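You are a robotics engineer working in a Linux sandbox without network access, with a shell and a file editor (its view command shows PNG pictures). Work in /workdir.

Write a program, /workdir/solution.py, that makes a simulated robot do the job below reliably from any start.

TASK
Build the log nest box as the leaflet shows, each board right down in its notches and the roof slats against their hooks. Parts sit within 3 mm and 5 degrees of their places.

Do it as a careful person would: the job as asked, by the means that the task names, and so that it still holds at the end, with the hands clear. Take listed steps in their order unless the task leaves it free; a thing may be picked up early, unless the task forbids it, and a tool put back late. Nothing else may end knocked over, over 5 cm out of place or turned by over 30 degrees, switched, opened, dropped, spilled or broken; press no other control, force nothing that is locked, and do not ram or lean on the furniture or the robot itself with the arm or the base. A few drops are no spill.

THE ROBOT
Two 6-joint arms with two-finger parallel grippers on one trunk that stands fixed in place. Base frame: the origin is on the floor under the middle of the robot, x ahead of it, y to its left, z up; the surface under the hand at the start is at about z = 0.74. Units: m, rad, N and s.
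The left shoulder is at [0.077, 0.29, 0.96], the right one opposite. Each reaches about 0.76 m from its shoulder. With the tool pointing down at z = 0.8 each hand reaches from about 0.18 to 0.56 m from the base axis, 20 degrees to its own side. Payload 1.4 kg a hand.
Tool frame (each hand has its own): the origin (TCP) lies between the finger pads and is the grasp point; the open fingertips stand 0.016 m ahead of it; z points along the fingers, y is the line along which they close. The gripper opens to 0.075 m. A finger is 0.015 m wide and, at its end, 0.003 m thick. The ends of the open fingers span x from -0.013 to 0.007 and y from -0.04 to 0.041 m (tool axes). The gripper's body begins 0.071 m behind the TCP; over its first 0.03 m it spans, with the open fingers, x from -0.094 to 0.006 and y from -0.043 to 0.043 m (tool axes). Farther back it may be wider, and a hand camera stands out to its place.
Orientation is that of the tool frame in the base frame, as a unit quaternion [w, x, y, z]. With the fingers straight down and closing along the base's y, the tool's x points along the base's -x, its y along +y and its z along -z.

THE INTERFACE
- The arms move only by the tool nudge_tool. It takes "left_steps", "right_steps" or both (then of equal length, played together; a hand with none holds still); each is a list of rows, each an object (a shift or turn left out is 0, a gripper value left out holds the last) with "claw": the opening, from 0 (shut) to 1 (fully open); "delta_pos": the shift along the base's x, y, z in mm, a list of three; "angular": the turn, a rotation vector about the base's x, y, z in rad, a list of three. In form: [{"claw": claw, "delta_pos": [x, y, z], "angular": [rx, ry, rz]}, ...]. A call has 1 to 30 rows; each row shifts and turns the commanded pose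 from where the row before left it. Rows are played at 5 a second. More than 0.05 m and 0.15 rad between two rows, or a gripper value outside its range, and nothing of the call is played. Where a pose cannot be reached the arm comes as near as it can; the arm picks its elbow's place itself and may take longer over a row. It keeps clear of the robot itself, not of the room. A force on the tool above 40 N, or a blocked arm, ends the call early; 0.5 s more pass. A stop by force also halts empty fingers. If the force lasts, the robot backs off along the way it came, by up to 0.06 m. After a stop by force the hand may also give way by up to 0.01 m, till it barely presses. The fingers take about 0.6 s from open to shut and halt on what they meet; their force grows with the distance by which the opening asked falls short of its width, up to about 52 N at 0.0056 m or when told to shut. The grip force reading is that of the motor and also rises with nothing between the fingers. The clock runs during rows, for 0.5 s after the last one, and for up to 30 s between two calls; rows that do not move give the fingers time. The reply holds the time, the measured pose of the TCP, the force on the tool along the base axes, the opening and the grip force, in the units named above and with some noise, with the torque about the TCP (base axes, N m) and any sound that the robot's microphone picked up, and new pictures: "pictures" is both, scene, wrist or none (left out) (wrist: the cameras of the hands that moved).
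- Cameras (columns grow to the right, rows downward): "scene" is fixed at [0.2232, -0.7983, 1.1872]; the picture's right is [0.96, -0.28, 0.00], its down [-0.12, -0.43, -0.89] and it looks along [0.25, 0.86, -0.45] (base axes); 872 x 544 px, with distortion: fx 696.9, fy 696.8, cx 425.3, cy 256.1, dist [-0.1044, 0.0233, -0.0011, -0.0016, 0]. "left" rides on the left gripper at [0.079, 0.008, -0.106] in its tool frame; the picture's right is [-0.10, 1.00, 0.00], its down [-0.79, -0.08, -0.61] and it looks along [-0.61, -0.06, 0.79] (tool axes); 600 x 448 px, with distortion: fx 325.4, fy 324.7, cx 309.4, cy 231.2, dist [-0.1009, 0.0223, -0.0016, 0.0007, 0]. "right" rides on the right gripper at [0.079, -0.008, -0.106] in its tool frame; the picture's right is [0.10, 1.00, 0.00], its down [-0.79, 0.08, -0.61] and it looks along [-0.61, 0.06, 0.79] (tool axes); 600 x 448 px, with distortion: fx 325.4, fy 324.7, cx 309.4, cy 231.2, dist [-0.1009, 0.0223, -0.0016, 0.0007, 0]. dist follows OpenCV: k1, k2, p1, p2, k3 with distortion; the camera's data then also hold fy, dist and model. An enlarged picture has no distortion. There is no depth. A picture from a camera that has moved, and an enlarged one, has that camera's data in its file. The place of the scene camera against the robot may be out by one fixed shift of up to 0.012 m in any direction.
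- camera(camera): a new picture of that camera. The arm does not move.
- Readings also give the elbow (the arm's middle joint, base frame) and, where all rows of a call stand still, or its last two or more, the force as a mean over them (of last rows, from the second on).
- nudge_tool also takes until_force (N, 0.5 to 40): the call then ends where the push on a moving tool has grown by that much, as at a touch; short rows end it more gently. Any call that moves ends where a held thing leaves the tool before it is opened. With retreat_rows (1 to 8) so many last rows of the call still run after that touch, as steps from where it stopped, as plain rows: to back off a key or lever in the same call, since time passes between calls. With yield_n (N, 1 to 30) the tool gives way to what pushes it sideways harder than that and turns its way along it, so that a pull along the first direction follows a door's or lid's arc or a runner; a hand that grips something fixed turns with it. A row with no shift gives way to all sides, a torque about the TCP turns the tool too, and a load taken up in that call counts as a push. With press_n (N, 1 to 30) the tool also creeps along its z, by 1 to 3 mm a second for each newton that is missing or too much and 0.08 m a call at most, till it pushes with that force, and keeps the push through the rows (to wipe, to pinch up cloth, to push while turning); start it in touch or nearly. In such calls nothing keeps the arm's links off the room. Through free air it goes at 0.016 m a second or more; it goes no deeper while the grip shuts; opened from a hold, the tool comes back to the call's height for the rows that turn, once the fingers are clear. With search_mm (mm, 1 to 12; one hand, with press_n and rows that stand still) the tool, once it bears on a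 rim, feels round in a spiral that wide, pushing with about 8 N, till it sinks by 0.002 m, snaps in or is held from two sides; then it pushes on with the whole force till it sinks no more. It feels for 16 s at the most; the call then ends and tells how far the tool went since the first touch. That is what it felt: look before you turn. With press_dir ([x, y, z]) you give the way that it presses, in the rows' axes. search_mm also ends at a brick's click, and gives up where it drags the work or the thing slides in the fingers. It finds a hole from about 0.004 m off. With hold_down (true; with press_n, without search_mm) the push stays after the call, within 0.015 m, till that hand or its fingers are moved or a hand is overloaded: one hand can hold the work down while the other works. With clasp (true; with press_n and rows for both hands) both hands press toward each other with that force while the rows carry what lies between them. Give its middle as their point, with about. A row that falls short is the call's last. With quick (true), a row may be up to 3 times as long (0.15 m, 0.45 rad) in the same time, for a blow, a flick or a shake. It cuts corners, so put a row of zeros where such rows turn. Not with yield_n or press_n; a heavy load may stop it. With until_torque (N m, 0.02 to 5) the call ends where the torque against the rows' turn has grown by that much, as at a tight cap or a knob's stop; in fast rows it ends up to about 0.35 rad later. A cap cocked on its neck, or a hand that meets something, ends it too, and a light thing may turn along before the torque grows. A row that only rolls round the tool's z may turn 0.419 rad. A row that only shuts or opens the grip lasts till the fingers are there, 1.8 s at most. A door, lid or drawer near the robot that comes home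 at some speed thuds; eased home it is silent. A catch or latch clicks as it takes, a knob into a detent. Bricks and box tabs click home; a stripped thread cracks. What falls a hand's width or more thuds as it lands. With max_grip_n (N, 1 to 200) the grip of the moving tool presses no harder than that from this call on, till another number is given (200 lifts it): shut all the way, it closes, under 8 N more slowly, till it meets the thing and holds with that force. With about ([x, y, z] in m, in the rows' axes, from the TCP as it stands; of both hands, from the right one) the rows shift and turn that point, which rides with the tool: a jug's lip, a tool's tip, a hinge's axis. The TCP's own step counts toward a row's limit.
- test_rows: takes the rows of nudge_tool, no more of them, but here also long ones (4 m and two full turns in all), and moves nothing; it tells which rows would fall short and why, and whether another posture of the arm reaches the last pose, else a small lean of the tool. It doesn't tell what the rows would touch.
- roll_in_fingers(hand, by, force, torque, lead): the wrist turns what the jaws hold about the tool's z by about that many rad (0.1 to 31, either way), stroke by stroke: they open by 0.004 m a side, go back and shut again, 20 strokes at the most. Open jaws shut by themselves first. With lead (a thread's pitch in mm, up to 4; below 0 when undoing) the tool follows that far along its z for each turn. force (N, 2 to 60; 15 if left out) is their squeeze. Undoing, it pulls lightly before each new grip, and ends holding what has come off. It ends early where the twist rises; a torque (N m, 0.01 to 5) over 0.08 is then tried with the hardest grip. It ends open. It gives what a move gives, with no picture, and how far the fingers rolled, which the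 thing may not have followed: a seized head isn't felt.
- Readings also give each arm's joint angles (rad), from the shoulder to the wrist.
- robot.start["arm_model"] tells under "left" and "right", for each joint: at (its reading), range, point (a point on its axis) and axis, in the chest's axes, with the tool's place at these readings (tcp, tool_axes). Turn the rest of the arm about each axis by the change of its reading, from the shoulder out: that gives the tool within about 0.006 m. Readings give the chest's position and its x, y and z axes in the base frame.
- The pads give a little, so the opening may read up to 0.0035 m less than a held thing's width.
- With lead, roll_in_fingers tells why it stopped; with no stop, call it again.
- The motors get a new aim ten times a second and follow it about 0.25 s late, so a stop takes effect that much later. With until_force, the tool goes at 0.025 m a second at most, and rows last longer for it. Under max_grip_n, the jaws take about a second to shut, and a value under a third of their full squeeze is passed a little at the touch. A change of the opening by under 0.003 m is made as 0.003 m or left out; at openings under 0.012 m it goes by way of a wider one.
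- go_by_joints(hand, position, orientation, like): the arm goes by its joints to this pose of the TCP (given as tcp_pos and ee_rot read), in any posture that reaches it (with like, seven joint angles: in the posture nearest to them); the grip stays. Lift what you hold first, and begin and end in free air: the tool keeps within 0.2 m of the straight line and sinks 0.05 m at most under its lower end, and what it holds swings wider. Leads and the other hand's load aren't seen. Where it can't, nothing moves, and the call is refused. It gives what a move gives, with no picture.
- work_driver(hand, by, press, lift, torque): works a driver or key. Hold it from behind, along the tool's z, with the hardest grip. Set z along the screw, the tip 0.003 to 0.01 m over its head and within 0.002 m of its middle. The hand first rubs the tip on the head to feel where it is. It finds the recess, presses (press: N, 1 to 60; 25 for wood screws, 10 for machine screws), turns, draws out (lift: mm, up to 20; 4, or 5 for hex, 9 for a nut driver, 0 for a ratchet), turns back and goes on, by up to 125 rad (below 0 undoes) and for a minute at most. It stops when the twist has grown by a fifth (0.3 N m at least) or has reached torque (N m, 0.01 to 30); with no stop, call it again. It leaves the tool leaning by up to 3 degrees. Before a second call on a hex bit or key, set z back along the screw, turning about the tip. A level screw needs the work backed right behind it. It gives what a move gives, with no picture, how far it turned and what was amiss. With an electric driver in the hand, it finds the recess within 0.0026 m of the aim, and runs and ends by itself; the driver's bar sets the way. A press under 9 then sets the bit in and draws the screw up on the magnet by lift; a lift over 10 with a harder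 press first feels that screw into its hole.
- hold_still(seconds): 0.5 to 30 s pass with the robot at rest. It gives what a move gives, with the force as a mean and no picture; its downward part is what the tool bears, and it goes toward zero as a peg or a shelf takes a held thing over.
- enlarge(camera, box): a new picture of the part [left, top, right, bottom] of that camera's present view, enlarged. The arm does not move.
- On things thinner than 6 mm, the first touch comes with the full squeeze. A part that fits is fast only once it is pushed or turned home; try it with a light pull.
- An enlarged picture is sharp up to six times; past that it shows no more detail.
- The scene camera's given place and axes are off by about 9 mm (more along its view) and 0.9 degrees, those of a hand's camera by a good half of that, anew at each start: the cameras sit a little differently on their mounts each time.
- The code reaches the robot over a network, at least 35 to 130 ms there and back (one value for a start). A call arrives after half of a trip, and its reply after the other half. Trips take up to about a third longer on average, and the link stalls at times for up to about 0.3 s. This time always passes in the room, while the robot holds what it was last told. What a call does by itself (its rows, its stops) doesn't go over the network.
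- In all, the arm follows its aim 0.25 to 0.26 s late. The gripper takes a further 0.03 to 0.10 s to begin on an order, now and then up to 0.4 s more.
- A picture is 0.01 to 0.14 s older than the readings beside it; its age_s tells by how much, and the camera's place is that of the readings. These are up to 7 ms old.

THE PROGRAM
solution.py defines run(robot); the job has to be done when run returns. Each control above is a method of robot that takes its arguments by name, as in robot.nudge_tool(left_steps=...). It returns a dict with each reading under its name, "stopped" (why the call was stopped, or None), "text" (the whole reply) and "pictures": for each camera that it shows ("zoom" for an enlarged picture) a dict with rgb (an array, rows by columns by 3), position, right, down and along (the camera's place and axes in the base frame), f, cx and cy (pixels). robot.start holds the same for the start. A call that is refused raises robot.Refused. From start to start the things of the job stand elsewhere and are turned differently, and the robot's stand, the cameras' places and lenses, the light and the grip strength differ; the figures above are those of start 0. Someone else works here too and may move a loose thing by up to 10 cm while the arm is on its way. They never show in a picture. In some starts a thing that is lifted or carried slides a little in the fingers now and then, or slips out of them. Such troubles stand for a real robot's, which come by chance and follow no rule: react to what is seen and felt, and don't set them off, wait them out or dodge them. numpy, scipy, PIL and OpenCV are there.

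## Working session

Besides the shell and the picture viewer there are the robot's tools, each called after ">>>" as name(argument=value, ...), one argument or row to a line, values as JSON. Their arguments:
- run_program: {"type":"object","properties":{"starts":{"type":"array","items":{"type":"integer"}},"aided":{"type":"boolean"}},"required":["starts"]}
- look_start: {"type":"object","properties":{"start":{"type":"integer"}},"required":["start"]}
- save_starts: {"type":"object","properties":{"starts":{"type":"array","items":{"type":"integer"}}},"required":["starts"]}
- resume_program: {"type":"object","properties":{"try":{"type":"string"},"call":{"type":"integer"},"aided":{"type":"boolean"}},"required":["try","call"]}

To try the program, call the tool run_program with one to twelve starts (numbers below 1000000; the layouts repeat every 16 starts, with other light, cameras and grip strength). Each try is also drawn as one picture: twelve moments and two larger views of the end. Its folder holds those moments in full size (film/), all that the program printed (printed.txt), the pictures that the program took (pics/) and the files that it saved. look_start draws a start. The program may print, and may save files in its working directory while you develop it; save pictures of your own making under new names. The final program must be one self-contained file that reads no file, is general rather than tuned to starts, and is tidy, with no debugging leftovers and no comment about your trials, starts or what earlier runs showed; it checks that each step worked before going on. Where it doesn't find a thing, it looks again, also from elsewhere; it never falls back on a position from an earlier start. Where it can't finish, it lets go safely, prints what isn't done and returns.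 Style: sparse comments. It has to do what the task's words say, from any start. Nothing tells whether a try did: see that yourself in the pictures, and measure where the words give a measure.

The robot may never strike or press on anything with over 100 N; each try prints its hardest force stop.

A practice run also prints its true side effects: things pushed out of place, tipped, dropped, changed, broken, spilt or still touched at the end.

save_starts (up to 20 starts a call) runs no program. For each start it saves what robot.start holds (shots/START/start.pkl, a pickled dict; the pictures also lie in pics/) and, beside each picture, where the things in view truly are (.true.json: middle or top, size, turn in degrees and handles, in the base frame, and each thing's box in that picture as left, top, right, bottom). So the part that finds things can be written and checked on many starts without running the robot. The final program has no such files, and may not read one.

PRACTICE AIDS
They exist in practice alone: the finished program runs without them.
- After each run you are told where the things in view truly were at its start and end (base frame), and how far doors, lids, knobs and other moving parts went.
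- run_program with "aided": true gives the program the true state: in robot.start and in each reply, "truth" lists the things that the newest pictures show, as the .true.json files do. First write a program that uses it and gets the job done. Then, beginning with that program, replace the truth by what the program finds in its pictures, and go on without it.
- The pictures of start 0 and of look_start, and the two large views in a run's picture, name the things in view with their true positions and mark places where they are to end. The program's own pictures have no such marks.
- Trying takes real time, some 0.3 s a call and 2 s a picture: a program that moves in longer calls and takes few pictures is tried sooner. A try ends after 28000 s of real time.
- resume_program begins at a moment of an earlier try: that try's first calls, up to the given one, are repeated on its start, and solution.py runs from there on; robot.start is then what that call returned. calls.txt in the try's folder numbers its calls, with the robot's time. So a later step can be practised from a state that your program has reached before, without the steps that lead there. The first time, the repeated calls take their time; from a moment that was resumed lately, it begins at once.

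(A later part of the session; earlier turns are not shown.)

```bash
cd /workdir && cat src/c_vision.py
```

```text
# ---------------------------------------------------------------- pictures and edge fitting

def camera_pose(picture):
    u, _, v = np.linalg.svd(np.array([picture["right"], picture["down"], picture["along"]]).T)
    return pose(picture["position"], u @ v)


class View:
    """An undistorted picture from a camera, with the hand that stands in its way."""

    def __init__(self, picture, camera, hand=None):
        self.rgb, self.camera, self.hand = picture["rgb"], camera, hand
        self.f, self.centre = picture["f"], np.array([picture["cx"], picture["cy"]])
        self.size = np.array(self.rgb.shape[1::-1])
        self.tone = np.log(cv2.GaussianBlur(self.rgb.astype(np.float32), (0, 0), 0.8) + 20)
        self.grid = np.mgrid[3:self.size[0]:6, 3:self.size[1]:6].reshape(2, -1).T.astype(float)

    def balance(self, mat, weight):
        """Makes the tones relative to the mat's shade. Refines that shade from this picture and returns it."""
        shades, rays = self.lookup(self.grid[None])[0] @ SHADE, self.rays(self.grid)
        hand, spots = cast(self.eye, rays, self.riders)[1] == 0, self.ground(rays)
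        if mat is None:
            mat = np.r_[4.7, np.median(shades[hand], 0)[1:] - np.mean(GREY, 1)[1:]]
        shades, found = shades[~hand & (np.abs(spots[:, :2] - [0.4, 0]) < [0.2, 0.4]).all(1)], mat
        for window in (0.05, 0.035) if weight else (0.07, 0.045, 0.035):
            alike = shades[np.all(np.abs(shades - found) < [0.7, window, window], 1)]
            found = np.median(alike, 0) if len(alike) > 60 else found
        mat = np.r_[found[0], (mat[1:] * weight + found[1:] * (len(alike) + 1)) / (weight + len(alike) + 1)]
        self.tone -= (mat @ np.linalg.inv(SHADE)).astype(np.float32)
        return mat, weight + len(alike)

    @property
    def eye(self):
        return self.camera.T[:3, 3]

    @property
    def riders(self):
        return [Body(self.hand, self.camera.T @ inv(self.camera.local))] if self.hand else []

    def project(self, points):
        c = (points - self.eye) @ self.camera.T[:3, :3]
        return c[..., :2] / np.maximum(c[..., 2:], 1e-3) * self.f + self.centre, c[..., 2]

    def rays(self, pixels):
        c = np.concatenate([(pixels - self.centre) / self.f, np.ones(pixels.shape[:-1] + (1,))], -1)
        return c @ self.camera.T[:3, :3].T

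    def ground(self, rays, height=MAT):
        return self.eye + rays * (height - self.eye[2]) / np.minimum(rays[..., 2:], -1e-3)

    def inside(self, pixels, margin=2):
        return np.all((pixels >= margin) & (pixels <= self.size - 1 - margin), -1)

    def frames(self, shape, T):
        return self.inside(self.project(apply(T, shape.corners))[0], -4).all()

    def lookup(self, pixels):
        p = pixels.astype(np.float32)
        return cv2.remap(self.tone, p[..., 0], p[..., 1], cv2.INTER_LINEAR, borderMode=cv2.BORDER_REPLICATE)

    def patches(self):
        """For each kind of part, a half-size map of where its shades are near."""
        maps = {s: alike(self.tone[::2, ::2, None], np.unique(s.shades, axis=0)).any(2) for s in KIT}
        return {s: cv2.dilate(maps[s].astype(np.uint8), np.ones((3, 3))) for s in KIT}

    def halved(self, points):
        at = (self.project(points)[0].clip(-9, 9999) * 0.5 + 0.25).astype(np.int32).clip(0, self.size // 2 - 1)
        return at[..., 1], at[..., 0]

    def edge_maps(self):
        """Half-size maps of edges in brightness and in hue, one for each of twelve directions."""
        small = cv2.resize(self.tone, None, fx=0.5, fy=0.5, interpolation=cv2.INTER_AREA)
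        small, maps = cv2.GaussianBlur(small, (0, 0), 0.5), []
        for plane in (small.mean(2), 2 * (small[..., 0] - small[..., 1])):
            gx, gy = (cv2.Sobel(plane, cv2.CV_32F, *d, scale=0.125) for d in ((1, 0), (0, 1)))
            size = np.hypot(gx, gy) + 1e-6
            for a in np.arange(12) * 30 * DEG:
                facing = np.clip((gx * math.cos(a) + gy * math.sin(a)) / size, 0, 1) ** 6
                maps.append(cv2.GaussianBlur(facing * size / (size + 0.06), (0, 0), 0.8))
        maps = np.array(maps)
        maps[:, [0, -1]] = maps[:, :, [0, -1]] = 0
        return maps

    def segments(self):
        """Straight edges in the picture, longest first."""
        planes = self.tone.mean(2) * 95 + 150, (self.tone[..., 0] - self.tone[..., 1]) * 200 + 100
        found = [cv2.createLineSegmentDetector().detect(p.clip(0, 255).astype(np.uint8))[0] for p in planes]
        ends = np.vstack([np.zeros((0, 1, 4))] + [f for f in found if f is not None]).reshape(-1, 2, 2)
        length = np.linalg.norm(ends[:, 1] - ends[:, 0], axis=1)
        order = np.argsort(-length)
        return ends[order[length[order] > 22]]


def cast(origin, rays, bodies):
    """For each ray: the depth of the first hit, the body's index (or -1), and the face's normal and shades."""
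    depth, index = np.full(len(rays), np.inf), np.full(len(rays), -1)
    normal, shades = np.tile(Z, (len(rays), 1)), np.tile(BARE, (len(rays), 1, 1))
    for k, body in enumerate(bodies):
        shape, R = body.shape, body.T[:3, :3]
        o, d = (origin - body.T[:3, 3]) @ R, rays @ R + 1e-12
        a, b = (shape.low - o) / d, (shape.high - o) / d
        near, far = np.minimum(a, b).max(1), np.maximum(a, b).min(1)
        some = np.flatnonzero((near < far) & (far > 0) & (near < depth))
        if not len(some):
            continue
        slope = (d[some] @ shape.planes[..., :3].reshape(-1, 3).T).reshape(len(some), *shape.planes.shape[:2]) + 1e-15
        t = -(shape.planes[..., :3] @ o + shape.planes[..., 3]) / slope
        entry = np.where(slope < 0, t, -np.inf)
        first = entry.max(2)
        first[(first > np.where(slope > 0, t, np.inf).min(2)) | (first < 0)] = np.inf
        piece, rows = first.argmin(1), np.arange(len(some))
        hit = first[rows, piece] < depth[some]
        face = entry[rows, piece].argmax(1)
        depth[some[hit]], index[some[hit]] = first[rows, piece][hit], k
        normal[some[hit]], shades[some[hit]] = shape.planes[piece[hit], face[hit], :3] @ R.T, shape.shades[piece[hit]]
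    return depth, index, normal, shades


def expected_tone(normal, shades):
    tones = np.c_[shades[:, 0, 1] - 0.3, shades[:, 1:].mean(2)] @ np.linalg.inv(SHADE)
    return tones + np.log(0.65 + 0.35 * np.clip(normal[:, 2:], -0.5, 1))


class Edges:
    """Points on the edges of some bodies that one view should show, each with the contrast to expect."""

    def __init__(self, view, targets, others=(), spacing=6.0):
        riders = view.riders
        bodies = targets + [b for b in others if b not in targets] + riders
        self.view, self.targets = view, targets
        owner, local, tangent = [], [], []
        for k, body in enumerate(targets):
            ends = body.shape.edges
            px, depth = view.project(apply(body.T, ends))
            counts = np.minimum(np.linalg.norm(px[:, 1] - px[:, 0], axis=1) / spacing + 0.4, 70).astype(int)
            counts[depth.min(1) < 0.01] = 0
            which = np.repeat(np.arange(len(ends)), counts)
            along = (np.arange(len(which)) - np.repeat(np.cumsum(counts) - counts, counts) + 0.5) / counts[which]
            step = ends[which, 1] - ends[which, 0]
            owner.append(np.full(len(which), k))
            local.append(ends[which, 0] + along[:, None] * step)
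            tangent.append(step / np.linalg.norm(step, axis=1, keepdims=True) @ body.T[:3, :3].T)
        self.owner, self.local, tangent = np.concatenate(owner), np.vstack(local), np.vstack(tangent)
        points = self.points()
        px, depth = view.project(points)
        along = view.project(points + tangent * 1e-4)[0] - px
        self.normal = along[:, ::-1] * [1, -1] / (np.linalg.norm(along, axis=1, keepdims=True) + 1e-12)
        keep = view.inside(px, 4)
        keep[keep] = cast(view.eye, view.rays(px[keep]), bodies)[0] > depth[keep] - 0.6 * MM
        self.keep(keep)
        px, n = px[keep], keep.sum()
        offsets = np.array([-3.0, -0.6, 0.6, 3.0])[:, None, None]
        _, index, *faces = cast(view.eye, view.rays(px + offsets * self.normal).reshape(-1, 3), bodies)
        tone, index = expected_tone(*faces).reshape(4, n, 3), index.reshape(4, n)
        self.contrast = tone[2] - tone[1]
        self.open = (index[1] < 0) != (index[2] < 0)
        clutter = np.maximum(np.linalg.norm(tone[0] - tone[1], axis=1), np.linalg.norm(tone[3] - tone[2], axis=1))
        size = np.linalg.norm(self.contrast, axis=1)
        racked = points[keep, 2] < MAT + 0.009
        self.weight = np.clip(size / 0.5, 0, 1) * np.where(clutter > 0.15, 0.4, 1.0) * np.where(racked, 0.3, 1.0)
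        self.keep((size > 0.1) & np.all(index < len(bodies) - len(riders), 0))

    def keep(self, mask):
        for name in ("owner", "local", "normal", "contrast", "open", "weight"):
            if hasattr(self, name):
                setattr(self, name, getattr(self, name)[mask])

    def points(self):
        T = np.array([b.T for b in self.targets])[self.owner]
        return np.einsum("nij,nj->ni", T[:, :3, :3], self.local) + T[:, :3, 3]

    def match(self, reach):
        """Finds up to three candidate places for each point along its normal, with their strengths."""
        self.found = self.strength = np.zeros((0, 3))
        if not len(self.owner):
            return
        px = self.view.project(self.points())[0]
        offsets = np.arange(-reach - 1, reach + 1.01, 0.5)
        line = px[:, None] + offsets[None, :, None] * self.normal[:, None]
        side = 1.5 * (self.normal[:, ::-1] * [1, -1])[:, None]
        colour = np.exp(sum(self.view.lookup(line + k * side) for k in (-1, 0, 1)) / 3)
        slope = (colour[:, 4:] - colour[:, :-4]) / colour.mean(1, keepdims=True)
        unit = self.contrast / np.linalg.norm(self.contrast, axis=1, keepdims=True)
        unsigned = np.where(self.open, 0.6, 0.15)[:, None] * np.linalg.norm(slope, axis=2)
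        s = np.maximum(np.einsum("nkc,nc->nk", slope, unit), unsigned)
        peak = np.where((s[:, 1:-1] > s[:, :-2]) & (s[:, 1:-1] >= s[:, 2:]), s[:, 1:-1], 0)
        best = np.argsort(-peak, axis=1)[:, :3]
        a, b, c = (np.take_along_axis(s, best + k, 1) for k in range(3))
        fine = np.clip(0.5 * (a - c) / np.minimum(a - 2 * b + c, -1e-9), -0.5, 0.5)
        self.found = np.sum(px * self.normal, 1)[:, None] + offsets[best + 3] + 0.5 * fine
        strength = np.take_along_axis(peak, best, 1)
        self.strength = np.clip((strength - 0.03) / 0.12, 0, 1) * np.sqrt(strength / (strength[:, :1] + 1e-9))

    def residuals(self, scale):
        """The miss in pixels of the likeliest candidate of each point, and how much to believe it."""
        miss = self.found - np.sum(self.view.project(self.points())[0] * self.normal, 1)[:, None]
        belief = self.strength / (1 + (miss / scale) ** 2) ** 2
        pick = belief.argmax(1)[:, None]
        return np.take_along_axis(miss, pick, 1)[:, 0], np.take_along_axis(belief, pick, 1)[:, 0]

    def gradients(self):
        """The points, and how each one's pixel moves along its normal as it moves in the room."""
        points, R = self.points(), self.view.camera.T[:3, :3]
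        c = (points - self.view.eye) @ R
        g = np.c_[self.normal, -np.sum(self.normal * c[:, :2], 1) / c[:, 2]] * self.view.f / c[:, 2:]
        return points, g @ R.T

    def scores(self, points):
        """For each row of trial places (one for every point), how much like these edges the picture is there."""
        parts = np.c_[self.contrast.mean(1), 2 * (self.contrast[:, 0] - self.contrast[:, 1])]
        channel = np.abs(parts).argmax(1)
        toward = self.normal * np.sign(parts[np.arange(len(parts)), channel])[:, None]
        direction, at = np.round(np.arctan2(toward[:, 1], toward[:, 0]) / (30 * DEG)).astype(int), self.view.halved(points)
        same, opposite = (self.view.edge_maps[(channel * 12 + (direction + k) % 12, *at)] for k in (0, 6))
        return np.maximum(same, 0.6 * self.open * opposite) @ self.weight / (self.weight.sum() + 3)

    def tally(self):
        """For each body: how much edge should show, and how much of it does."""
        self.match(3)
        n = len(self.targets)
        return np.bincount(self.owner, self.weight, n), np.bincount(self.owner, self.residuals(1.5)[1] * self.weight, n)

    def agreement(self):
        """The share of the edges that shows: of all, and of those that fix the first body along its length."""
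        self.match(3)
        belief, slope = self.residuals(1.5)[1], self.gradients()[1]
        lengthwise = self.weight * (np.abs(slope @ self.targets[0].T[:3, 0]) > 0.25 * np.linalg.norm(slope, axis=1))
        return belief @ self.weight / (self.weight.sum() + 3), belief @ lengthwise / (lengthwise.sum() + 1)


def solve(view, bodies, others, means, covariance, stages=((8, 3.0), (4, 1.5), (3, 1.0))):
    """Moves the camera and the bodies to fit the picture, given their joint prior. Returns the new covariance."""
    things, information = [view.camera] + bodies, np.linalg.inv(covariance)
    for reach, scale in stages:
        edges = Edges(view, bodies, others)
        edges.match(reach)
        rows = np.arange(len(edges.owner))
        # Bright faces look a little wider than they are; that must not pass for nearness.
        glare = np.eye(len(bodies))[edges.owner] * np.sign(edges.contrast.sum(1, keepdims=True))
        for step in range(5):
            miss, belief = edges.residuals(scale * max(1.0, 2.0 - 0.5 * step))
            points, slope = edges.gradients()
            origins = np.array([b.T[:3, 3] for b in bodies])[edges.owner]
            J = np.zeros((len(rows), len(things), 6))
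            J[:, 0] = -np.c_[slope, np.cross(points - view.eye, slope)]
            J[rows, edges.owner + 1] = np.c_[slope, np.cross(points - origins, slope)]
            J, w = J.reshape(len(rows), 6 * len(things)), belief * edges.weight / (1.5 * scale) ** 2
            J -= glare @ ((glare.T * w) @ J / (np.abs(glare.T) @ w + 1)[:, None])
            H = information + J.T @ (J * w[:, None])
            pull = information @ np.concatenate([difference(T, t.T) for T, t in zip(means, things)])
            for thing, d in zip(things, np.linalg.solve(H, pull + J.T @ (miss * w)).reshape(-1, 6)):
                thing.T = nudged(thing.T, d)
    return np.linalg.inv(H)


def likeliest_motion(edges, T, covariance, samples=3000):
    """Tries motions of all the edges about T, drawn from a covariance, and returns the best as a transform."""
    edges.keep(np.arange(len(edges.owner)) % (len(edges.owner) // 160 + 1) == 0)
    levers, random = edges.points() - T[:3, 3], np.random.default_rng(0)
    root, best = np.linalg.cholesky(covariance), np.zeros((1, 6))
    for width in (1.3, 0.4, 0.15):
        z = np.vstack([best, best[np.arange(samples) % len(best)] + width * random.standard_normal((samples, 6))])
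        d = z @ root.T
        moved = levers @ Rotation.from_rotvec(d[:, 3:]).as_matrix().transpose(0, 2, 1) + d[:, None, :3] + T[:3, 3]
        best = z[np.argsort(0.002 * (z * z).sum(1) - edges.scores(moved))[:10]]
    return nudged(T, root @ best[0]) @ inv(T)


def resting_guesses(view, segment, shape, rest, height):
    """Poses of a resting shape that lay one of its long upper edges on a straight edge in the picture."""
    rays = view.rays(segment)
    n = np.cross(*rays)
    ends = apply(shift(z=height) @ rest, shape.edges)
    long = np.linalg.norm(ends[:, 1] - ends[:, 0], axis=1) > 0.07
    upper = ends[:, :, 2].max(1) > height + 0.011
    seen = set()
    for a, b in ends[long & upper]:
        u, middle = b - a, (a + b) / 2
        ray = rays.mean(0)
        on = view.eye + ray * (middle[2] - view.eye[2]) / ray[2]
        ratio = -n[2] * u[2] / (norm(n[:2]) * norm(u[:2]) + 1e-12)
        if abs(ratio) > 1 or ray[2] > -0.15:
            continue
        for sign in (1, -1):
            yaw = math.atan2(n[1], n[0]) - math.atan2(u[1], u[0]) + sign * math.acos(ratio)
            T = turn(Z * yaw)
            T = pose(on - apply(T, middle)) @ T @ shift(z=height) @ rest
            key = tuple(np.round(np.r_[T[:3, 3], np.sort(apply(T, shape.corners)[:, 0])[:8]], 4))
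            if key not in seen:
                seen.add(key)
                yield T, np.cross(n, Z) / norm(n[:2])


def purity(view, bodies, others):
    """The share of what should show of some bodies that has their shades."""
    corners = view.project(np.vstack([apply(b.T, b.shape.corners) for b in bodies]))[0].clip(0, view.size - 1)
    pixels = np.stack(np.meshgrid(*np.linspace(corners.min(0), corners.max(0), 28).T), -1).reshape(-1, 2)
    rays, tones = view.rays(pixels), view.lookup(pixels[None])[0]
    depth, index, _, shades = cast(view.eye, rays, bodies + [b for b in others if b not in bodies] + view.riders)
    low = view.eye[2] + rays[:, 2] * depth.clip(0, 9) < MAT + 0.01
    weight = sum((index == k) * np.where(low & (b.shape is not SLAT and b.T[2, 2] > 0.9), 0.01, 1) for k, b in enumerate(bodies))
    return (weight @ alike(tones, shades) + 5e-6) / (weight.sum() + 1e-5)


def other_side_up(view, body, others):
    """A slat has the same outline either way up; only its pale batten tells."""
    flipped, others = Body(SLAT, body.T @ shift(z=SLAT.high[2]) @ turn(X * math.pi)), [b for b in others if b is not body]
    return body.shape is SLAT and purity(view, [flipped], others) > max(purity(view, [body], others) + 0.1, 0.75)
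```

```bash
cd /workdir && cat src/f_bench.py
```

```text
# ---------------------------------------------------------------- finding and following the parts

ON_MAT, ANYHOW = scatter((30, 30, 0.3), (0.25, 0.25, 15)), scatter((30, 30, 8), (6, 6, 15))

CELL, CORNER, SPAN = 0.005, np.array([0.1, -0.45]), (120, 180)
CELLS = np.c_[CORNER + CELL * (np.indices(SPAN).reshape(2, -1).T + 0.5), np.full(np.prod(SPAN), MAT)]


def turning(mm):
    return scatter((mm, 0.5, mm), (1, 1.5 * mm, 1))


def sliding(part):
    held = isinstance(part.parent, Arm)
    return scatter((28, 0.3, 0.3), 0.3, part.local) + (scatter((3, 0, 3), (0, 3, 0)) if held else scatter((1, 1, 0), (0, 0, 1)))


class Bench:
    """The parts that have been seen, kept up to date from the hands' cameras."""

    def __init__(self, robot):
        self.belief = Belief()
        self.arms = [Arm(robot, side, self.belief) for side in ("left", "right")]
        self.votes, self.site, self.last_lost = np.zeros(len(CELLS)), np.eye(4), None

    @property
    def parts(self):
        return [t for t in self.belief.sizes if isinstance(t, Body) and t.shape in KIT]

    def other(self, arm):
        return self.arms[arm is self.arms[0]]

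    def surroundings(self, view):
        return self.parts + [self.other(view.camera.parent).hand]

    def attach(self, part, parent, local, covariance):
        """From now on the part rides on this parent, or on nothing."""
        self.belief.drop(part)
        part.parent, part.local = parent, local
        self.belief.add(part, covariance)
        self.belief.refresh()

    def family(self, body):
        return [body] + [p for p in self.parts if p.parent is body]

    def buried(self, part):
        return bool(part.slot) and any(p.slot and min(p.slot.stage, 6) > part.slot.stage for p in self.parts)

    def fit(self, view, bodies, others):
        """Fits camera and bodies to the picture without yet believing it; returns their covariance."""
        means, covariance, _ = self.belief.prior([view.camera] + bodies)
        return solve(view, bodies, others, means, covariance)

    def align(self, view, bodies, others, move_camera):
        """A coarse search, for when the bodies may show many pixels from where they are expected."""
        edges = Edges(view, bodies, others)
        if not len(edges.owner):
            return
        lead = bodies[np.bincount(edges.owner, edges.weight).argmax()]
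        covariance = self.belief.between(lead, view.camera)
        reach = np.sqrt(np.trace(covariance[:3, :3]) + 0.003 * np.trace(covariance[3:, 3:]))
        if reach * view.f / norm(lead.T[:3, 3] - view.eye) > 4:
            motion = likeliest_motion(edges, lead.T, covariance)
            riding = [p for p in self.parts if p.parent is view.camera.parent]
            for thing in [view.camera] + riding if move_camera else bodies:
                thing.T = (inv(motion) if move_camera else motion) @ thing.T

    def see_fingers(self, view):
        """Finds where the camera really sits on its hand."""
        hand, arm = view.hand, view.camera.parent
        fingers, view.hand = self.belief.add(Body(hand, arm.T, arm), scatter(0.3, 0.1)), None
        self.align(view, [fingers], [], True)
        covariance = self.fit(view, [fingers], [])
        if Edges(view, [fingers]).agreement()[0] > 0.5:
            self.belief.absorb([view.camera, fingers], covariance)
        self.belief.drop(fingers)
        self.belief.refresh()
        view.hand = hand

    def follow(self, view):
        """Fits the known parts to a picture. Returns those it confirms and those it contradicts."""
        parts, others, doubted = self.parts, self.surroundings(view), []
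        due = Edges(view, parts, others).tally()[0] if parts else []
        seen = [p for p, d in zip(parts, due) if d > 4]
        while seen:
            self.belief.refresh()
            fixed = [p for p in seen if not isinstance(p.parent, Arm)]
            for group in [fixed] + [[p] for p in seen if p not in fixed or p.parent and self.belief.spread(p) > 0.003]:
                if group:
                    self.align(view, group, others, group is fixed)
            covariance = self.fit(view, seen, others)
            leads = [p.parent if self.buried(p) else p for p in seen]
            due, shown = np.array(Edges(view, seen, others).tally()) @ [[a is b for a in leads] for b in leads]
            if DEBUG: VERBOSE and DEBUG('  follow', *['%s %.0f/%.0f' % (p.shape.name[-5:], s, d) for p, d, s in zip(seen, due, shown)])
            poor = [s < 0.35 * d or s < 0.6 * d and purity(view, self.family(p), others) < 0.35 for p, d, s in zip(leads, due, shown)]
            if not any(poor):
                self.belief.absorb([view.camera] + seen, covariance)
                for part, gain in zip(seen, shown - 0.5 * due):
                    part.trust, part.doubts = min(part.trust + gain, 100), 0 if gain > 10 else part.doubts
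                break
            doubted += [p for p, bad, d in zip(leads, poor, due) if bad and d > 15]
            seen = [p for p, bad in zip(seen, poor) if not bad]
        self.belief.refresh()
        return seen, [p for p in dict.fromkeys(doubted) if not any(q.parent is p and q.slot for q in seen)]

    def relocate(self, view, part, spreads, share, way=0.0):
        """Seeks a part all over some spreads. Takes the best place some way off where over this share of its edges shows."""
        family, others, before, start = self.family(part), self.surroundings(view), self.belief.P, part.T
        things, trials = [view.camera] + family, []
        for spread in spreads:
            self.belief.P = before.copy()
            self.belief.blur(part, spread)
            self.align(view, family, others, False)
            covariance = self.fit(view, family, others)
            due, shown = np.sum(Edges(view, family, others).tally(), 1)
            if DEBUG: (not way or norm((part.T - start)[:3, 3]) > way and shown > share * due - 3) and DEBUG('  slid' if way else '  refind', part.shape.name, part.T, shown, due, share, (part.T - start)[:3, 3] / MM)
            if shown > share * due + 3 + 3 * (share < 0.6) and norm((part.T - start)[:3, 3]) >= way and purity(view, family, others) > 0.5:
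                trials.append((shown - share * due, self.belief.P, [t.T for t in things], covariance))
            self.belief.refresh()
        self.belief.P = before
        if trials:
            _, self.belief.P, poses, covariance = max(trials, key=lambda t: t[0])
            for thing, T in zip(things, poses):
                thing.T = T
            self.belief.absorb(things, covariance)
        return bool(trials)

    def refind(self, view, part):
        """Seeks a part that does not show where it was thought to be."""
        if isinstance(part.parent, Arm):
            spreads = [turning(5), turning(12)]
        elif part.shape is FLOOR:
            spreads = [scatter((k, k, 0.1), (0.1, 0.1, 2 + k / 6)) for k in (8, 18, 35, 50)]
        else:
            spreads = [scatter(7, 6)]
        return self.relocate(view, part, spreads + [sliding(part)], 0.48 if isinstance(part.parent, Arm) else 0.6)

    def recheck(self, view, part):
        """A part that has slid along its length still shows its long edges, so its ends are tried elsewhere, too."""
        due, shown = np.sum(Edges(view, [part], self.surroundings(view)).tally(), 1)
        share = shown / (due + 1e-9)
        if isinstance(part.parent, Arm):
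            spreads = [turning(5)] * int(share < 0.62 and due > 30) + [sliding(part)] * int(due > 60)
            self.relocate(view, part, spreads, max(share + 0.08, 0.5), 0.003)
        elif part.shape is not FLOOR and (due > 60 or not part.parent):
            self.relocate(view, part, [sliding(part)], max(share + 0.03, 0.6), 0.005)

    def rate(self, view, body, others):
        """How far the picture speaks for a fitted body; nothing if it speaks against it."""
        edges = Edges(view, [body], others)
        (whole, ends), pure = edges.agreement(), purity(view, [body], others)
        if DEBUG: VERBOSE and DEBUG('  rate', body.shape.name, body.T, whole, ends, pure, edges.weight.sum())
        likely = whole > 0.6 and ends > 0.42 and pure > 0.7 and not other_side_up(view, body, others)
        return (whole * pure - 0.4) * edges.weight.sum() * likely, whole * pure

    def try_out(self, view, shape, T, rest):
        """Fits a guessed part, on the mat if that will do, else at any height. Keeps it if the picture bears it out."""
        flat, trials = level(*T[:2, 3], MAT, heading(T @ inv(rest))) @ rest, []
        rivals = [p for p in self.parts if overlap(Body(shape, T), p)]
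        others = [p for p in self.parts if p not in rivals]
        if any(p.shape is shape or p.parent for p in rivals):
            return False
        for covariance, handicap in ((ON_MAT, 1.0), (ANYHOW, 0.85)):
            body = self.belief.add(Body(shape, flat), covariance)
            body.T = T
            self.fit(view, [body], others)
            fitted = self.fit(view, [body], others)
            rating, share = self.rate(view, body, others)
            rivals = [p for p in self.parts if p is not body and overlap(body, p)]
            if rating > sum(p.trust for p in rivals) and not any(p.parent for p in rivals):
                trials.append((rating * handicap, covariance, body.T, view.camera.T, fitted, rivals))
            self.belief.drop(body)
            self.belief.refresh()
            if not 0.25 < share < 0.8:
                break
        if trials:
            rating, covariance, T, camera, fitted, rivals = max(trials, key=lambda t: t[0])
            body = self.belief.add(Body(shape, flat), covariance)
            body.T, body.trust, view.camera.T = T, rating, camera
            self.belief.absorb([view.camera, body], fitted)
            if DEBUG: DEBUG('found', shape.name, body.T, rating, len(rivals))
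            for rival in rivals:
                self.forget(rival)
        return bool(trials)

    def forget(self, part):
        if DEBUG: DEBUG('lost', part.shape.name, part.T)
        self.last_lost = part.T[:3, 3]
        for body in self.family(part):
            self.belief.drop(body)

    def unexplained(self, view, segment):
        """The tones beside a straight edge, unless known parts or the hand account for it."""
        across = np.diff(segment, axis=0)[0, ::-1] * [1, -1]
        pixels = np.linspace(*segment, 7)[1:-1, None] + np.outer((-3, 3), across / norm(across))
        hit = cast(view.eye, view.rays(pixels.reshape(-1, 2)), self.parts + view.riders)[1].reshape(5, 2) >= 0
        return np.median(view.lookup(pixels), 0)[hit.mean(0) < 0.5] if hit.any(1).mean() < 0.7 else np.zeros((0, 3))

    def guesses(self, view, shapes):
        """Likely poses of parts on the straight edges that no known part explains, best first."""
        found, slides = [], np.arange(-0.066, 0.067, 0.003)
        for segment in view.segments:
            spot = view.ground(view.rays(segment.mean(0)), MAT + 0.02)
            if not (0.1 < spot[0] < 0.75 and abs(spot[1]) < 0.65) or norm(spot - view.eye) > 0.6:
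                continue
            tones = self.unexplained(view, segment)
            for shape, rest in [(s, rest) for s in shapes if alike(tones, s.shades[0]).any() for rest in s.rests]:
                for T, along in resting_guesses(view, segment, shape, rest, MAT):
                    moves = np.outer(slides, along)[:, None]
                    cover = view.patches[shape][view.halved(apply(T, shape.skin[::3]) + moves)].mean(1)
                    if cover.max() > 0.55:
                        edges = Edges(view, [Body(shape, T)], spacing=9.0)
                        scores = edges.scores(edges.points() + moves) * cover * (edges.weight.sum() > 10)
                        T = pose(moves[scores.argmax(), 0]) @ T
                        if view.frames(shape, T):
                            found.append((scores.max(), shape, T, rest, segment))
        return sorted(found, key=lambda g: -g[0])

    def discover(self, view, shapes):
        """Adds the parts of these shapes that the picture shows and that are not known yet."""
        camera, failed = view.camera.T, []
        for score, shape, T, rest, segment in self.guesses(view, shapes):
            if score < 0.12 or len(failed) > 12:
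                break
            again = any(r is rest and norm(T[:3, 3] - p) < 0.012 for r, p in failed)
            if again or not len(self.unexplained(view, segment)):
                continue
            if not self.try_out(view, shape, T, rest):
                failed.append((rest, T[:3, 3]))
            elif norm(rotvec(view.camera.T @ inv(camera))) > DEG:
                return self.discover(view, shapes)

    def missing(self):
        return [s for s in KIT if sum(p.shape is s and p.trust > 15 for p in self.parts) < s.count]

    def prune(self):
        """Forgets what was barely seen, and the least trusted of a kind that there are too many of."""
        for shape in KIT:
            ranked = sorted((p for p in self.parts if p.shape is shape), key=lambda p: (not p.parent, -p.trust))
            for rank, part in enumerate(ranked):
                if not part.parent and (rank >= shape.count or part.trust < 15):
                    self.forget(part)

    def chart(self, view):
        """Notes where the picture shows bare mat."""
        pixels, depth = view.project(CELLS)
        shown = np.flatnonzero(view.inside(pixels) & (depth > 0) & (np.linalg.norm(CELLS - view.eye, axis=1) < 0.45))
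        shown = shown[cast(view.eye, CELLS[shown] - view.eye, self.surroundings(view) + view.riders)[1] < 0]
        if len(shown):
            patch = view.lookup(pixels[shown][:, None] + 3.0 * (np.indices((3, 3)).reshape(2, -1).T - 1)) @ SHADE
            bare = np.all(np.abs(patch.mean(1)) < [0.9, 0.035, 0.035], 1) & (np.ptp(patch[..., 0], axis=1) < 0.14)
            weight = np.minimum((0.3 / depth[shown]) ** 2, 3)
            self.votes[shown] = self.votes[shown] * 0.85 ** weight + np.where(bare, weight, -weight)

    def chart_under(self, part):
        """Notes that the mat is bare under a part that lies flat on it."""
        away = part.shape.distance(apply(inv(part.T), CELLS + 0.005 * Z))
        free = ((self.votes > 0) | (away < 0.002)).astype(np.uint8).reshape(SPAN)
        self.votes[(cv2.morphologyEx(free, cv2.MORPH_CLOSE, np.ones((3, 3))).ravel() > 0) & (away < 0.012)] = 2

    def bare(self, part, poses):
        """The share of a part's outline that would be over bare mat at each of these poses."""
        free = self.votes.reshape(SPAN) > 0
        points = np.kron([[1], [1.06]], part.shape.skin) @ poses[:, :2, :3].transpose(0, 2, 1) + poses[:, None, :2, 3]
        return free[tuple(((points - CORNER) / CELL).astype(int).clip(0, np.subtract(SPAN, 1)).T)].mean(0)

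    def inland(self, poses):
        """How far poses are inside the mat's outline."""
        mat = cv2.morphologyEx((self.votes > 0).reshape(SPAN).astype(np.uint8), cv2.MORPH_OPEN, np.ones((2, 2)))
        sides = ConvexHull(CELLS[mat.ravel() >= mat.max(), :2]).equations
        return -(poses[:, :2, 3] @ sides[:, :2].T + sides[:, 2]).max(1)

    def peril(self, poses):
        """A cost for holding a part where it would fall off the table or onto the house."""
        gaps = [np.linalg.norm(poses[:, :2, 3] - p.T[:2, 3], axis=1) for p in self.parts if p.shape is FLOOR]
        return 80 * np.maximum(0.07 - self.inland(poses), 0) + sum(25 * np.maximum(0.19 - gap, 0) for gap in gaps)

    def watch(self, arm, part):
        """Takes an enlarged picture of one part from afar. Returns whether it shows where the part is."""
        arm.flex(0.1, 0.03)
        view = arm.view(part.T[:3, 3] - 0.01 * Z)
        seen, doubted = self.follow(view)
        if part in seen and isinstance(part.parent, Arm):
            self.recheck(view, part)
        return part in seen or part in doubted and self.refind(view, part)

    def look(self, arm, search=False, fingers=False, focus=None):
        """Takes a picture and brings all up to date. Returns the parts that it confirms."""
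        view = arm.view()
        if fingers:
            self.see_fingers(view)
        seen, doubted = self.follow(view)
        for part in sorted(doubted, key=lambda p: bool(p.parent)):
            if part in seen or part not in self.parts:
                continue
            if (part.parent in seen or part.parent not in doubted) and self.refind(view, part):
                seen += self.family(part)
            elif part.parent or len(self.family(part)) > 1:
                part.doubts += 1
            else:
                self.forget(part)
                search = True
        for part in dict.fromkeys(seen):
            part.doubts = 0
            if not part.parent and other_side_up(view, part, self.surroundings(view)):
                self.forget(part)
                search = True
            elif part is focus or part is arm.held:
                self.recheck(view, part)
        if search:
            self.discover(view, KIT if fingers else self.missing())
        self.chart(view)
        return [p for p in seen if p in self.parts]
```

```bash
cd /workdir && sed -n 1,360p src/h_build.py
```

```text
# ---------------------------------------------------------------- the job

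ENTRY, JUT, PATIENCE, SIDEWAYS = 0.032, 0.0016, 14, (0, 1, 3, 4, 5)
LOOKOUTS = [(0.30, 0.12, 0.97, -25, 0), (0.42, 0.16, 0.97, -40, -10), (0.44, 0.36, 0.97, 20, -10), (0.26, 0.36, 0.97, 0, 0)]
REST = (0.22, 0.5, 0.97, 45, 0)
SPOTS = [np.array([x, y, MAT]) for x in (0.27, 0.42, 0.57) for y in np.arange(-0.42, 0.43, 0.14)]
NEARBY = np.array(list(itertools.product(np.arange(-3, 4) * 0.7 * MM, repeat=2)))


def stance(arm, x, y, z, yaw, lean):
    return level(x, arm.sign * y, z, arm.sign * yaw * DEG) @ DOWN @ turn(Y * lean * DEG)


def misfit(part, slot):
    """How a part on the floor is off its slot, in the slot's axes, and the twin pose that it is nearest to."""
    errors = [difference(inv(slot.local) @ part.local @ twin, np.eye(4)) for twin in part.shape.twins]
    k = np.argmin([norm(e[3:]) for e in errors])
    return errors[k], part.shape.twins[k]


def unseated(part):
    error = misfit(part, part.slot)[0]
    return norm(error[:3]) > 0.005 or norm(error[3:]) > 4 * DEG


@contextlib.contextmanager
def attempt(arm, tool):
    """Makes the arm reluctant to go for this tool pose again if what follows fails."""
    try:
        yield
    except Slipped:
        arm.setbacks.append(tool)
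        raise


class Builder:
    def __init__(self, robot):
        self.robot, self.bench = robot, Bench(robot)
        self.arms, self.belief, self.look = self.bench.arms, self.bench.belief, self.bench.look

    @property
    def floor(self):
        return max((p for p in self.bench.parts if p.shape is FLOOR), key=lambda p: p.trust, default=None)

    def sitting(self, slot):
        return next((p for p in self.bench.parts if p.slot is slot), None)

    def open_slots(self):
        return [slot for slot in SLOTS if not self.sitting(slot)]

    def loose(self, *shapes):
        return [p for p in self.bench.parts if p.shape in (shapes or PICKUPS) and not p.slot and p.trust > 15]

    def obstacles(self, *apart):
        return [p for p in self.bench.parts if not isinstance(p.parent, Arm) and p not in apart]

    def walls(self):
        return [self.floor] + [p for p in self.bench.parts if p.slot and p.shape is not SLAT]

    def coming(self, shape, stages=9):
        """What will have been added to the house, within so many stages, before a part of this shape has its turn."""
        slots = list(itertools.takewhile(lambda s: s.shape is not shape, self.open_slots())) if self.floor else []
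        return [Body(s.shape, self.floor.T @ s.local) for s in slots if s.stage < slots[0].stage + stages and shape is not FLOOR]

    # ------------------------------------------------------------ going and looking

    def travel(self, arm, goal, gap=None):
        hand, other = make_hand(round(max(arm.gap, gap or 0) / MM)), self.bench.other(arm)
        obstacles = self.obstacles() + other.bodies(other.T) + [other.held] * bool(other.held)
        stopped = arm.move(*find_route(arm, goal, hand, obstacles, self.bench.inland), gap=gap)
        if arm.held:
            self.belief.blur(arm.held, scatter((2, 0.1, 2), (0.3, 3, 0.2)))
            self.check_hold(arm)
        if stopped:
            raise Slipped(f"the {arm.side} arm was stopped: {stopped}")

    def park(self, arm):
        if norm(arm.T[:3, 3] - stance(arm, *REST)[:3, 3]) > 0.03:
            self.travel(arm, stance(arm, *REST))

    def make_way(self, arm, *places):
        """Parks the other arm unless it is well to its own side of these places."""
        other = self.bench.other(arm)
        if any(other.sign * (other.T[1, 3] - T[1, 3]) < 0.22 for T in places):
            self.park(other)

    def watch(self, arm, part):
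        """Looks at a part that one hand works on with the other hand's camera, which shows what the first cannot: depth."""
        other = self.bench.other(arm)
        tool = find_outlook(other, part, self.obstacles() + arm.bodies(arm.T))
        if tool is None:
            return False
        if norm(tool - other.T) > 0:
            if DEBUG: DEBUG('  outlook', tool)
            try:
                self.travel(other, tool, 0.075)
            except Slipped:
                other.setbacks.append(tool)
                return False
        before = part.T
        seen = self.bench.watch(other, part)
        if DEBUG: DEBUG('  watch', seen, difference(inv(before) @ part.T, np.eye(4)) / np.repeat([MM, DEG], 3))
        return seen

    def survey(self):
        for arm in self.arms:
            self.look(arm, fingers=True)
        for arm in self.arms:
            self.park(self.bench.other(arm))
            for lookout in LOOKOUTS:
                with contextlib.suppress(Slipped):
                    self.travel(arm, stance(arm, *lookout))
                self.look(arm, search=True, fingers=True)
        self.bench.prune()
        self.bench.last_lost = np.array([0.6, 0, MAT])
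        if DEBUG: DEBUG('survey', *[s.name for s in self.bench.missing()])

    def inspect(self, spot):
        """Looks at a spot from close by with the hand that is better placed for it."""
        for distance in (0.23, 0.33):
            views = [find_vantage(arm, spot, distance, self.obstacles()) + (arm,) for arm in self.arms]
            _, tool, arm = min(views, key=lambda v: v[0] + 3 * bool(v[2].held))
            if DEBUG: DEBUG('inspect', spot / MM, arm.side, tool)
            if tool is not None:
                self.park(self.bench.other(arm))
                self.travel(arm, tool, None if arm.held else 0.075)
                self.look(arm, search=True)
                return

    def search(self):
        """Looks over the table until no part is missing, beginning where one was lost."""
        first, self.bench.last_lost = self.bench.last_lost, None
        spots = SPOTS if first is None else [np.r_[first[:2], MAT]] + sorted(SPOTS, key=lambda s: norm(s - first))
        for spot in spots:
            if not self.bench.missing():
                break
            self.inspect(spot)
        self.bench.prune()
        self.bench.last_lost = None

    # ------------------------------------------------------------ taking and letting go

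    def check_hold(self, arm):
        if arm.gap < arm.width - 0.005:
            part, arm.held = arm.held, None
            self.bench.forget(part)
            raise Slipped(f"a {part.shape.name} slipped out of the {arm.side} hand")

    def reach(self, hold, part, away):
        """Goes to a part, looks at it once more, and sets the fingers at it. Returns the tool's goal."""
        arm, grasp, twin = hold
        planned = part.T @ twin @ grasp.tool
        with attempt(arm, planned):
            self.travel(arm, away(planned, HOVER), grasp.opening)
        tool = planned
        for _ in range(3):
            seen = self.look(arm, focus=part)
            before, tool = tool, part.T @ twin @ grasp.tool
            if part not in seen or norm((tool - before)[:3, 3]) < 0.003:
                break
        if DEBUG: DEBUG('take', arm.side, part.shape.name, part.T, 'tool', tool, 'moved', difference(tool, planned)[:3] / MM)
        with attempt(arm, tool):
            if part not in seen:
                raise Slipped(f"the {part.shape.name} is not where it was")
        if norm(difference(tool, planned)[:3]) > 0.012 or norm(difference(tool, planned)[3:]) > 8 * DEG:
            raise Slipped(f"the {part.shape.name} has moved")
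        stopped = arm.glide(away(tool, 0.03), away(tool, 0.011))
        for gain in (1.0, 0.8):
            if not stopped and 0.0012 < arm.miss(tool) < 0.025:
                arm.allow_for_lag(gain)
                stopped = arm.glide(tool)
        return tool

    def grasp(self, hold, part, away):
        arm, grasp, twin = hold
        tool = self.reach(hold, part, away)
        with attempt(arm, tool):
            there = arm.miss(tool) < 0.002 or part in self.look(arm, focus=part)
            error = difference(inv(arm.T) @ part.T @ twin, inv(grasp.tool))
            if there and arm.miss(part.T @ twin @ grasp.tool) < 0.006:
                arm.grip(0)
            if DEBUG: DEBUG('  gap', arm.gap / MM, error[:3] / MM, error[3:] / DEG)
            if not -0.004 < arm.gap - grasp.width < 0.003:
                arm.grip(grasp.opening)
                arm.allow_for_lag(0, SIDEWAYS)
                arm.glide(away(arm.T, HOVER))
                raise Slipped(f"the fingers missed the {part.shape.name}")
        local = nudged(inv(grasp.tool), error * [1, 0, 1, 0.3, 1, 0])
        self.bench.attach(part, arm, local, scatter((1.5, 0.3, 1.5), (1, 1.5, 0.4)))
        arm.held, arm.width, part.doubts, part.slot = part, arm.gap, 0, None

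    def take(self, hold, part):
        self.make_way(hold.arm, part.T)
        self.grasp(hold, part, raised)
        hold.arm.glide(raised(hold.arm.T, HOVER + 0.002))
        self.check_hold(hold.arm)

    def meeting(self, giver, part, local, gap, places):
        """Plans to pass a part on, given each arm's costs of placing it."""
        taker, shape = self.bench.other(giver), part.shape
        costs = closeness(shape, local, gap) + hold_costs(shape, places)[self.arms.index(taker)]
        if np.isinf(costs).all():
            return np.inf, None, None
        return find_meeting(giver, taker, shape, local, costs, self.obstacles(part), self.bench.peril)

    def hand_over(self, giver, tool, hold):
        part = giver.held
        self.make_way(giver, tool)
        with attempt(giver, tool):
            self.travel(giver, tool)
            self.look(giver)
            self.grasp(hold, part, backed)
        giver.held = None
        giver.grip(giver.width + 0.009)
        giver.glide(backed(giver.T, 1.5 * HOVER))
        self.belief.blur(part, scatter((2, 0.1, 2), (0.3, 3, 0.2)))
        self.park(giver)

    def release(self, arm, parent, margin, covariance):
        part, arm.held = arm.held, None
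        self.bench.attach(part, parent, inv(parent.T) @ part.T if parent else part.T, covariance)
        arm.grip(arm.width + margin)
        arm.glide(*[raised(shift(z=0.003) @ arm.T, height) for height in (0, HOVER)])
        return part

    def set_down(self, arm, T):
        """Stands what the hand holds on the mat."""
        self.make_way(arm, T)
        with attempt(arm, T @ inv(arm.held.local)):
            self.travel(arm, raised(T @ inv(arm.held.local), HOVER))
        self.look(arm)
        tool = T @ inv(arm.held.local)
        arm.line_up(tool, (28, 20, 14))
        arm.glide(raised(tool, -0.003), step=0.006)
        self.check_hold(arm)
        part = self.release(arm, None, 0.016, scatter((4, 4, 2), (1.5, 1.5, 2)))
        self.look(arm)
        if DEBUG: DEBUG('set down', part.T, T)

    def put_aside(self, arm):
        """Lays what the hand holds on a free part of the mat, if it can within reach of both hands."""
        part, other, obstacles = arm.held, self.bench.other(arm), self.obstacles() + self.coming(arm.held.shape)
        sites = sites_on_mat(np.arange(0.3, 0.53, 0.025), np.arange(-0.35, 0.36, 0.025), np.arange(0, 360, 20))
        poses = (sites[:, None, None] @ np.array(part.shape.rests)[:, None] @ part.shape.twins).reshape(-1, 4, 4)
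        tools = poses @ inv(part.local)
        costs = strain(arm, tools, 0.008) + 4 * (tools[:, 2, 2] + 1) + 5 * np.abs(poses[:, 1, 3]) + 2 * self.bench.peril(poses)
        poses, tools, costs = (a[np.isfinite(costs)] for a in (poses, tools, costs))
        costs += 6 * (1 - self.bench.bare(part, poses))
        some = np.flatnonzero(clearance(part.shape, poses, obstacles) > 0.015)
        if not len(some):
            raise Slipped(f"there is no room to lay the {part.shape.name} down")
        some = some[np.argsort(costs[some])]
        some = np.r_[some[:300], RANDOM.permutation(some[300:])[:300]]
        costs[some] += np.minimum(crowding(arm, arm.width + 0.02, tools[some], obstacles, MAT - 0.006), HOPELESS)
        some = some[np.argsort(costs[some])[:30]]
        costs[some] += [min(grasp_costs(other, part.shape, T, obstacles).min(), 4) for T in poses[some]]
        self.set_down(arm, poses[some[costs[some].argmin()]])

    def shoves(self, part):
        """The ways to push a part, each with its cost and that of taking the part afterwards."""
        shape, obstacles = part.shape, self.obstacles(part)
        for side, table in SHOVES.items():
            starts = np.array([grasp_costs(arm, shape, part.T, self.obstacles(), table) for arm in self.arms])
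            for (k, twin), way in itertools.product(enumerate(shape.twins), (0.03, 0.05, 0.075, 0.1, 0.14)):
                path = np.array([pushed(part.T @ twin, side, w) @ part.T for w in np.linspace(0, way, 5)])
                room = clearance(shape, path, obstacles)
                if np.isinf(starts[:, k]).all() or room.min() < min(room[0], 0) - 0.004:
                    continue
                stuck = 12 + 150 * max(0.25 - norm((path[-1] - self.floor.T)[:2, 3]), 0)
                after = min(grasp_costs(arm, shape, path[-1], bodies, PICKUPS).min() + more
                            for arm in self.arms for bodies, more in ((obstacles, 0), ([], stuck)))
                after += 20 * way + 2000 * max(0.01 - self.bench.inland(path[-1] @ shape.twins @ shift(0.07)).min(), 0)
                for arm, costs in zip(self.arms, starts[:, k]):
                    best = {shape: [table[shape][g] for g in np.argsort(costs)[:30]]}
                    costs = np.sort(costs)[:30] + sum(0.3 * grasp_costs(arm, shape, T, obstacles, best)[k] for T in path[2::2])
                    yield after + costs.min(), Hold(arm, best[shape][costs.argmin()], twin), part, side, way

    def shove(self, parts):
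        """Pushes one of some parts that are hemmed in to where it can be taken, or at least away from the house."""
        options = [option for part in parts for option in self.shoves(part) if option[0] < 2 * HOPELESS]
        if not options:
            raise Slipped(f"no {parts[0].shape.name} can be taken")
        _, hold, part, side, way = min(options, key=lambda option: option[0])
        if DEBUG: DEBUG('shove', _, side, way)
        arm = hold.arm
        self.make_way(arm, part.T)
        tool = self.reach(hold, part, raised)
        T, far = part.T @ hold.twin, way + clearance(arm.hand.shape, [tool], [part])[0]
        arm.glide(*[pushed(T, side, w) @ tool for w in np.linspace(0, far, 5)], step=0.008)
        arm.glide(raised(pushed(T, side, far - 0.008) @ tool, HOVER))
        self.bench.attach(part, None, pushed(T, side, way) @ part.T, scatter((8, 8, 0.5), (0.5, 0.5, 7)))
        self.look(arm)

    def site_floor(self):
        """Moves the floor to where both arms can build on it, unless it lies well enough."""
        floor = self.floor
        askew = floor.T[2, 2] < math.cos(1.3 * DEG)
        if not askew:
            self.bench.chart_under(floor)
        sites = sites_on_mat(np.arange(0.27, 0.5, 0.01), np.arange(-0.12, 0.13, 0.01), np.arange(0, 180, 7.5))
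        clutter = 1500 * (1 - np.concatenate([self.bench.bare(floor, some) for some in np.array_split(sites, 20)]))
        some = np.argsort(clutter + RANDOM.uniform(0, 3, len(sites)))[:400]
        some = some[clearance(FLOOR, sites[some], self.obstacles(floor)) > 0.008]
        sites = np.concatenate([[floor.T], sites[some]])
        picks = [grasp_costs(arm, FLOOR, floor.T, self.obstacles(floor)) for arm in self.arms]
        places = [reach_costs(arm, FLOOR, sites) for arm in self.arms]
        ways = np.array([a[:, None] + b[:, None] for a, b in zip(picks, places)]).swapaxes(0, 1)
        costs = site_costs(self.arms, sites, self.loose()) + np.r_[200 * askew, 4 + clutter[some] + 0.5 * ways[1:].min((1, 2, 3, 4))]
        best = costs.argmin()
        if DEBUG: DEBUG('sites', len(sites), floor.T, costs[0], sites[best], costs[best])
        if best:
            a, pick, place, g = np.unravel_index(ways[best].argmin(), ways[best].shape)
            self.take(Hold(self.arms[a], GRASPS[FLOOR][g], FLOOR.twins[pick]), floor)
            self.set_down(self.arms[a], sites[best] @ FLOOR.twins[place])
        self.bench.site = sites[best] @ FLOOR.twins[place] if best else floor.T

    # ------------------------------------------------------------ fitting parts into the house

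    def supports(self, slot):
        """The two parts that a slot's part rests on."""
        return [p for p in self.bench.parts if p.slot and p.slot.stage == min(slot.stage - 1, 5)]

    def seat(self, slot):
        """The slot's pose, following the play in the notches of the parts under it."""
        moved = np.zeros((2, 3))
        for part in itertools.filterfalse(unseated, self.supports(slot)):
            due, found = (inv(slot.local) @ T for T in (part.slot.local, part.local @ misfit(part, part.slot)[1]))
            end = int(due[0, 3] > 0)
            joint = np.array([0.104 * end - 0.052, 0, -0.015 * (slot.shape is BOARD)])
            moved[end] = apply(found @ inv(due), joint) - joint
        along, across = moved.mean(0)[:2] * [0.4 if slot.shape is SLAT else 1, 1]
        return self.floor.T @ slot.local @ level(along, across, 0, (moved[1, 1] - moved[0, 1]) / 0.104)

    def reseat(self):
        """Parts that were seen pressed out of their seats mostly fall back. Expects them there again, and returns them."""
        parts = [p for p in self.bench.parts if p.slot and unseated(p)]
        for part in parts:
            if DEBUG: DEBUG('  reseat', part.shape.name, part.slot.stage, misfit(part, part.slot)[0] / np.repeat([MM, DEG], 3))
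            self.bench.attach(part, part.parent, part.slot.local, scatter(1.5, 1.5))
        return parts

    def sway(self):
        """Allows for the house to have leant and twisted within the play of its notches."""
        shares = {p: min(p.local[2, 3] / 0.115, 1.2) for p in self.bench.family(self.floor)[1:]}
        self.belief.sway(shares, scatter((0.8, 0.8, 0), (0, 0, 0.4)))

    def look_after_touch(self, arm, part, slot):
        self.reseat()
        self.sway()
        self.belief.blur(self.floor, scatter((0.7, 0.7, 0), (0, 0, 0.3)))
        for lower in self.supports(slot):
            self.belief.blur(lower, scatter((0.3, 0.4, 0.2), (0.8, 0.1, 0.2), lower.local))
        if arm.held:
            self.check_hold(arm)
            self.belief.blur(arm.held, scatter((1, 0.1, 1), (0.3, 1.5, 0.2)))
        floor = self.floor
        arm.flex(1, 0.4)
        self.look(arm)
```

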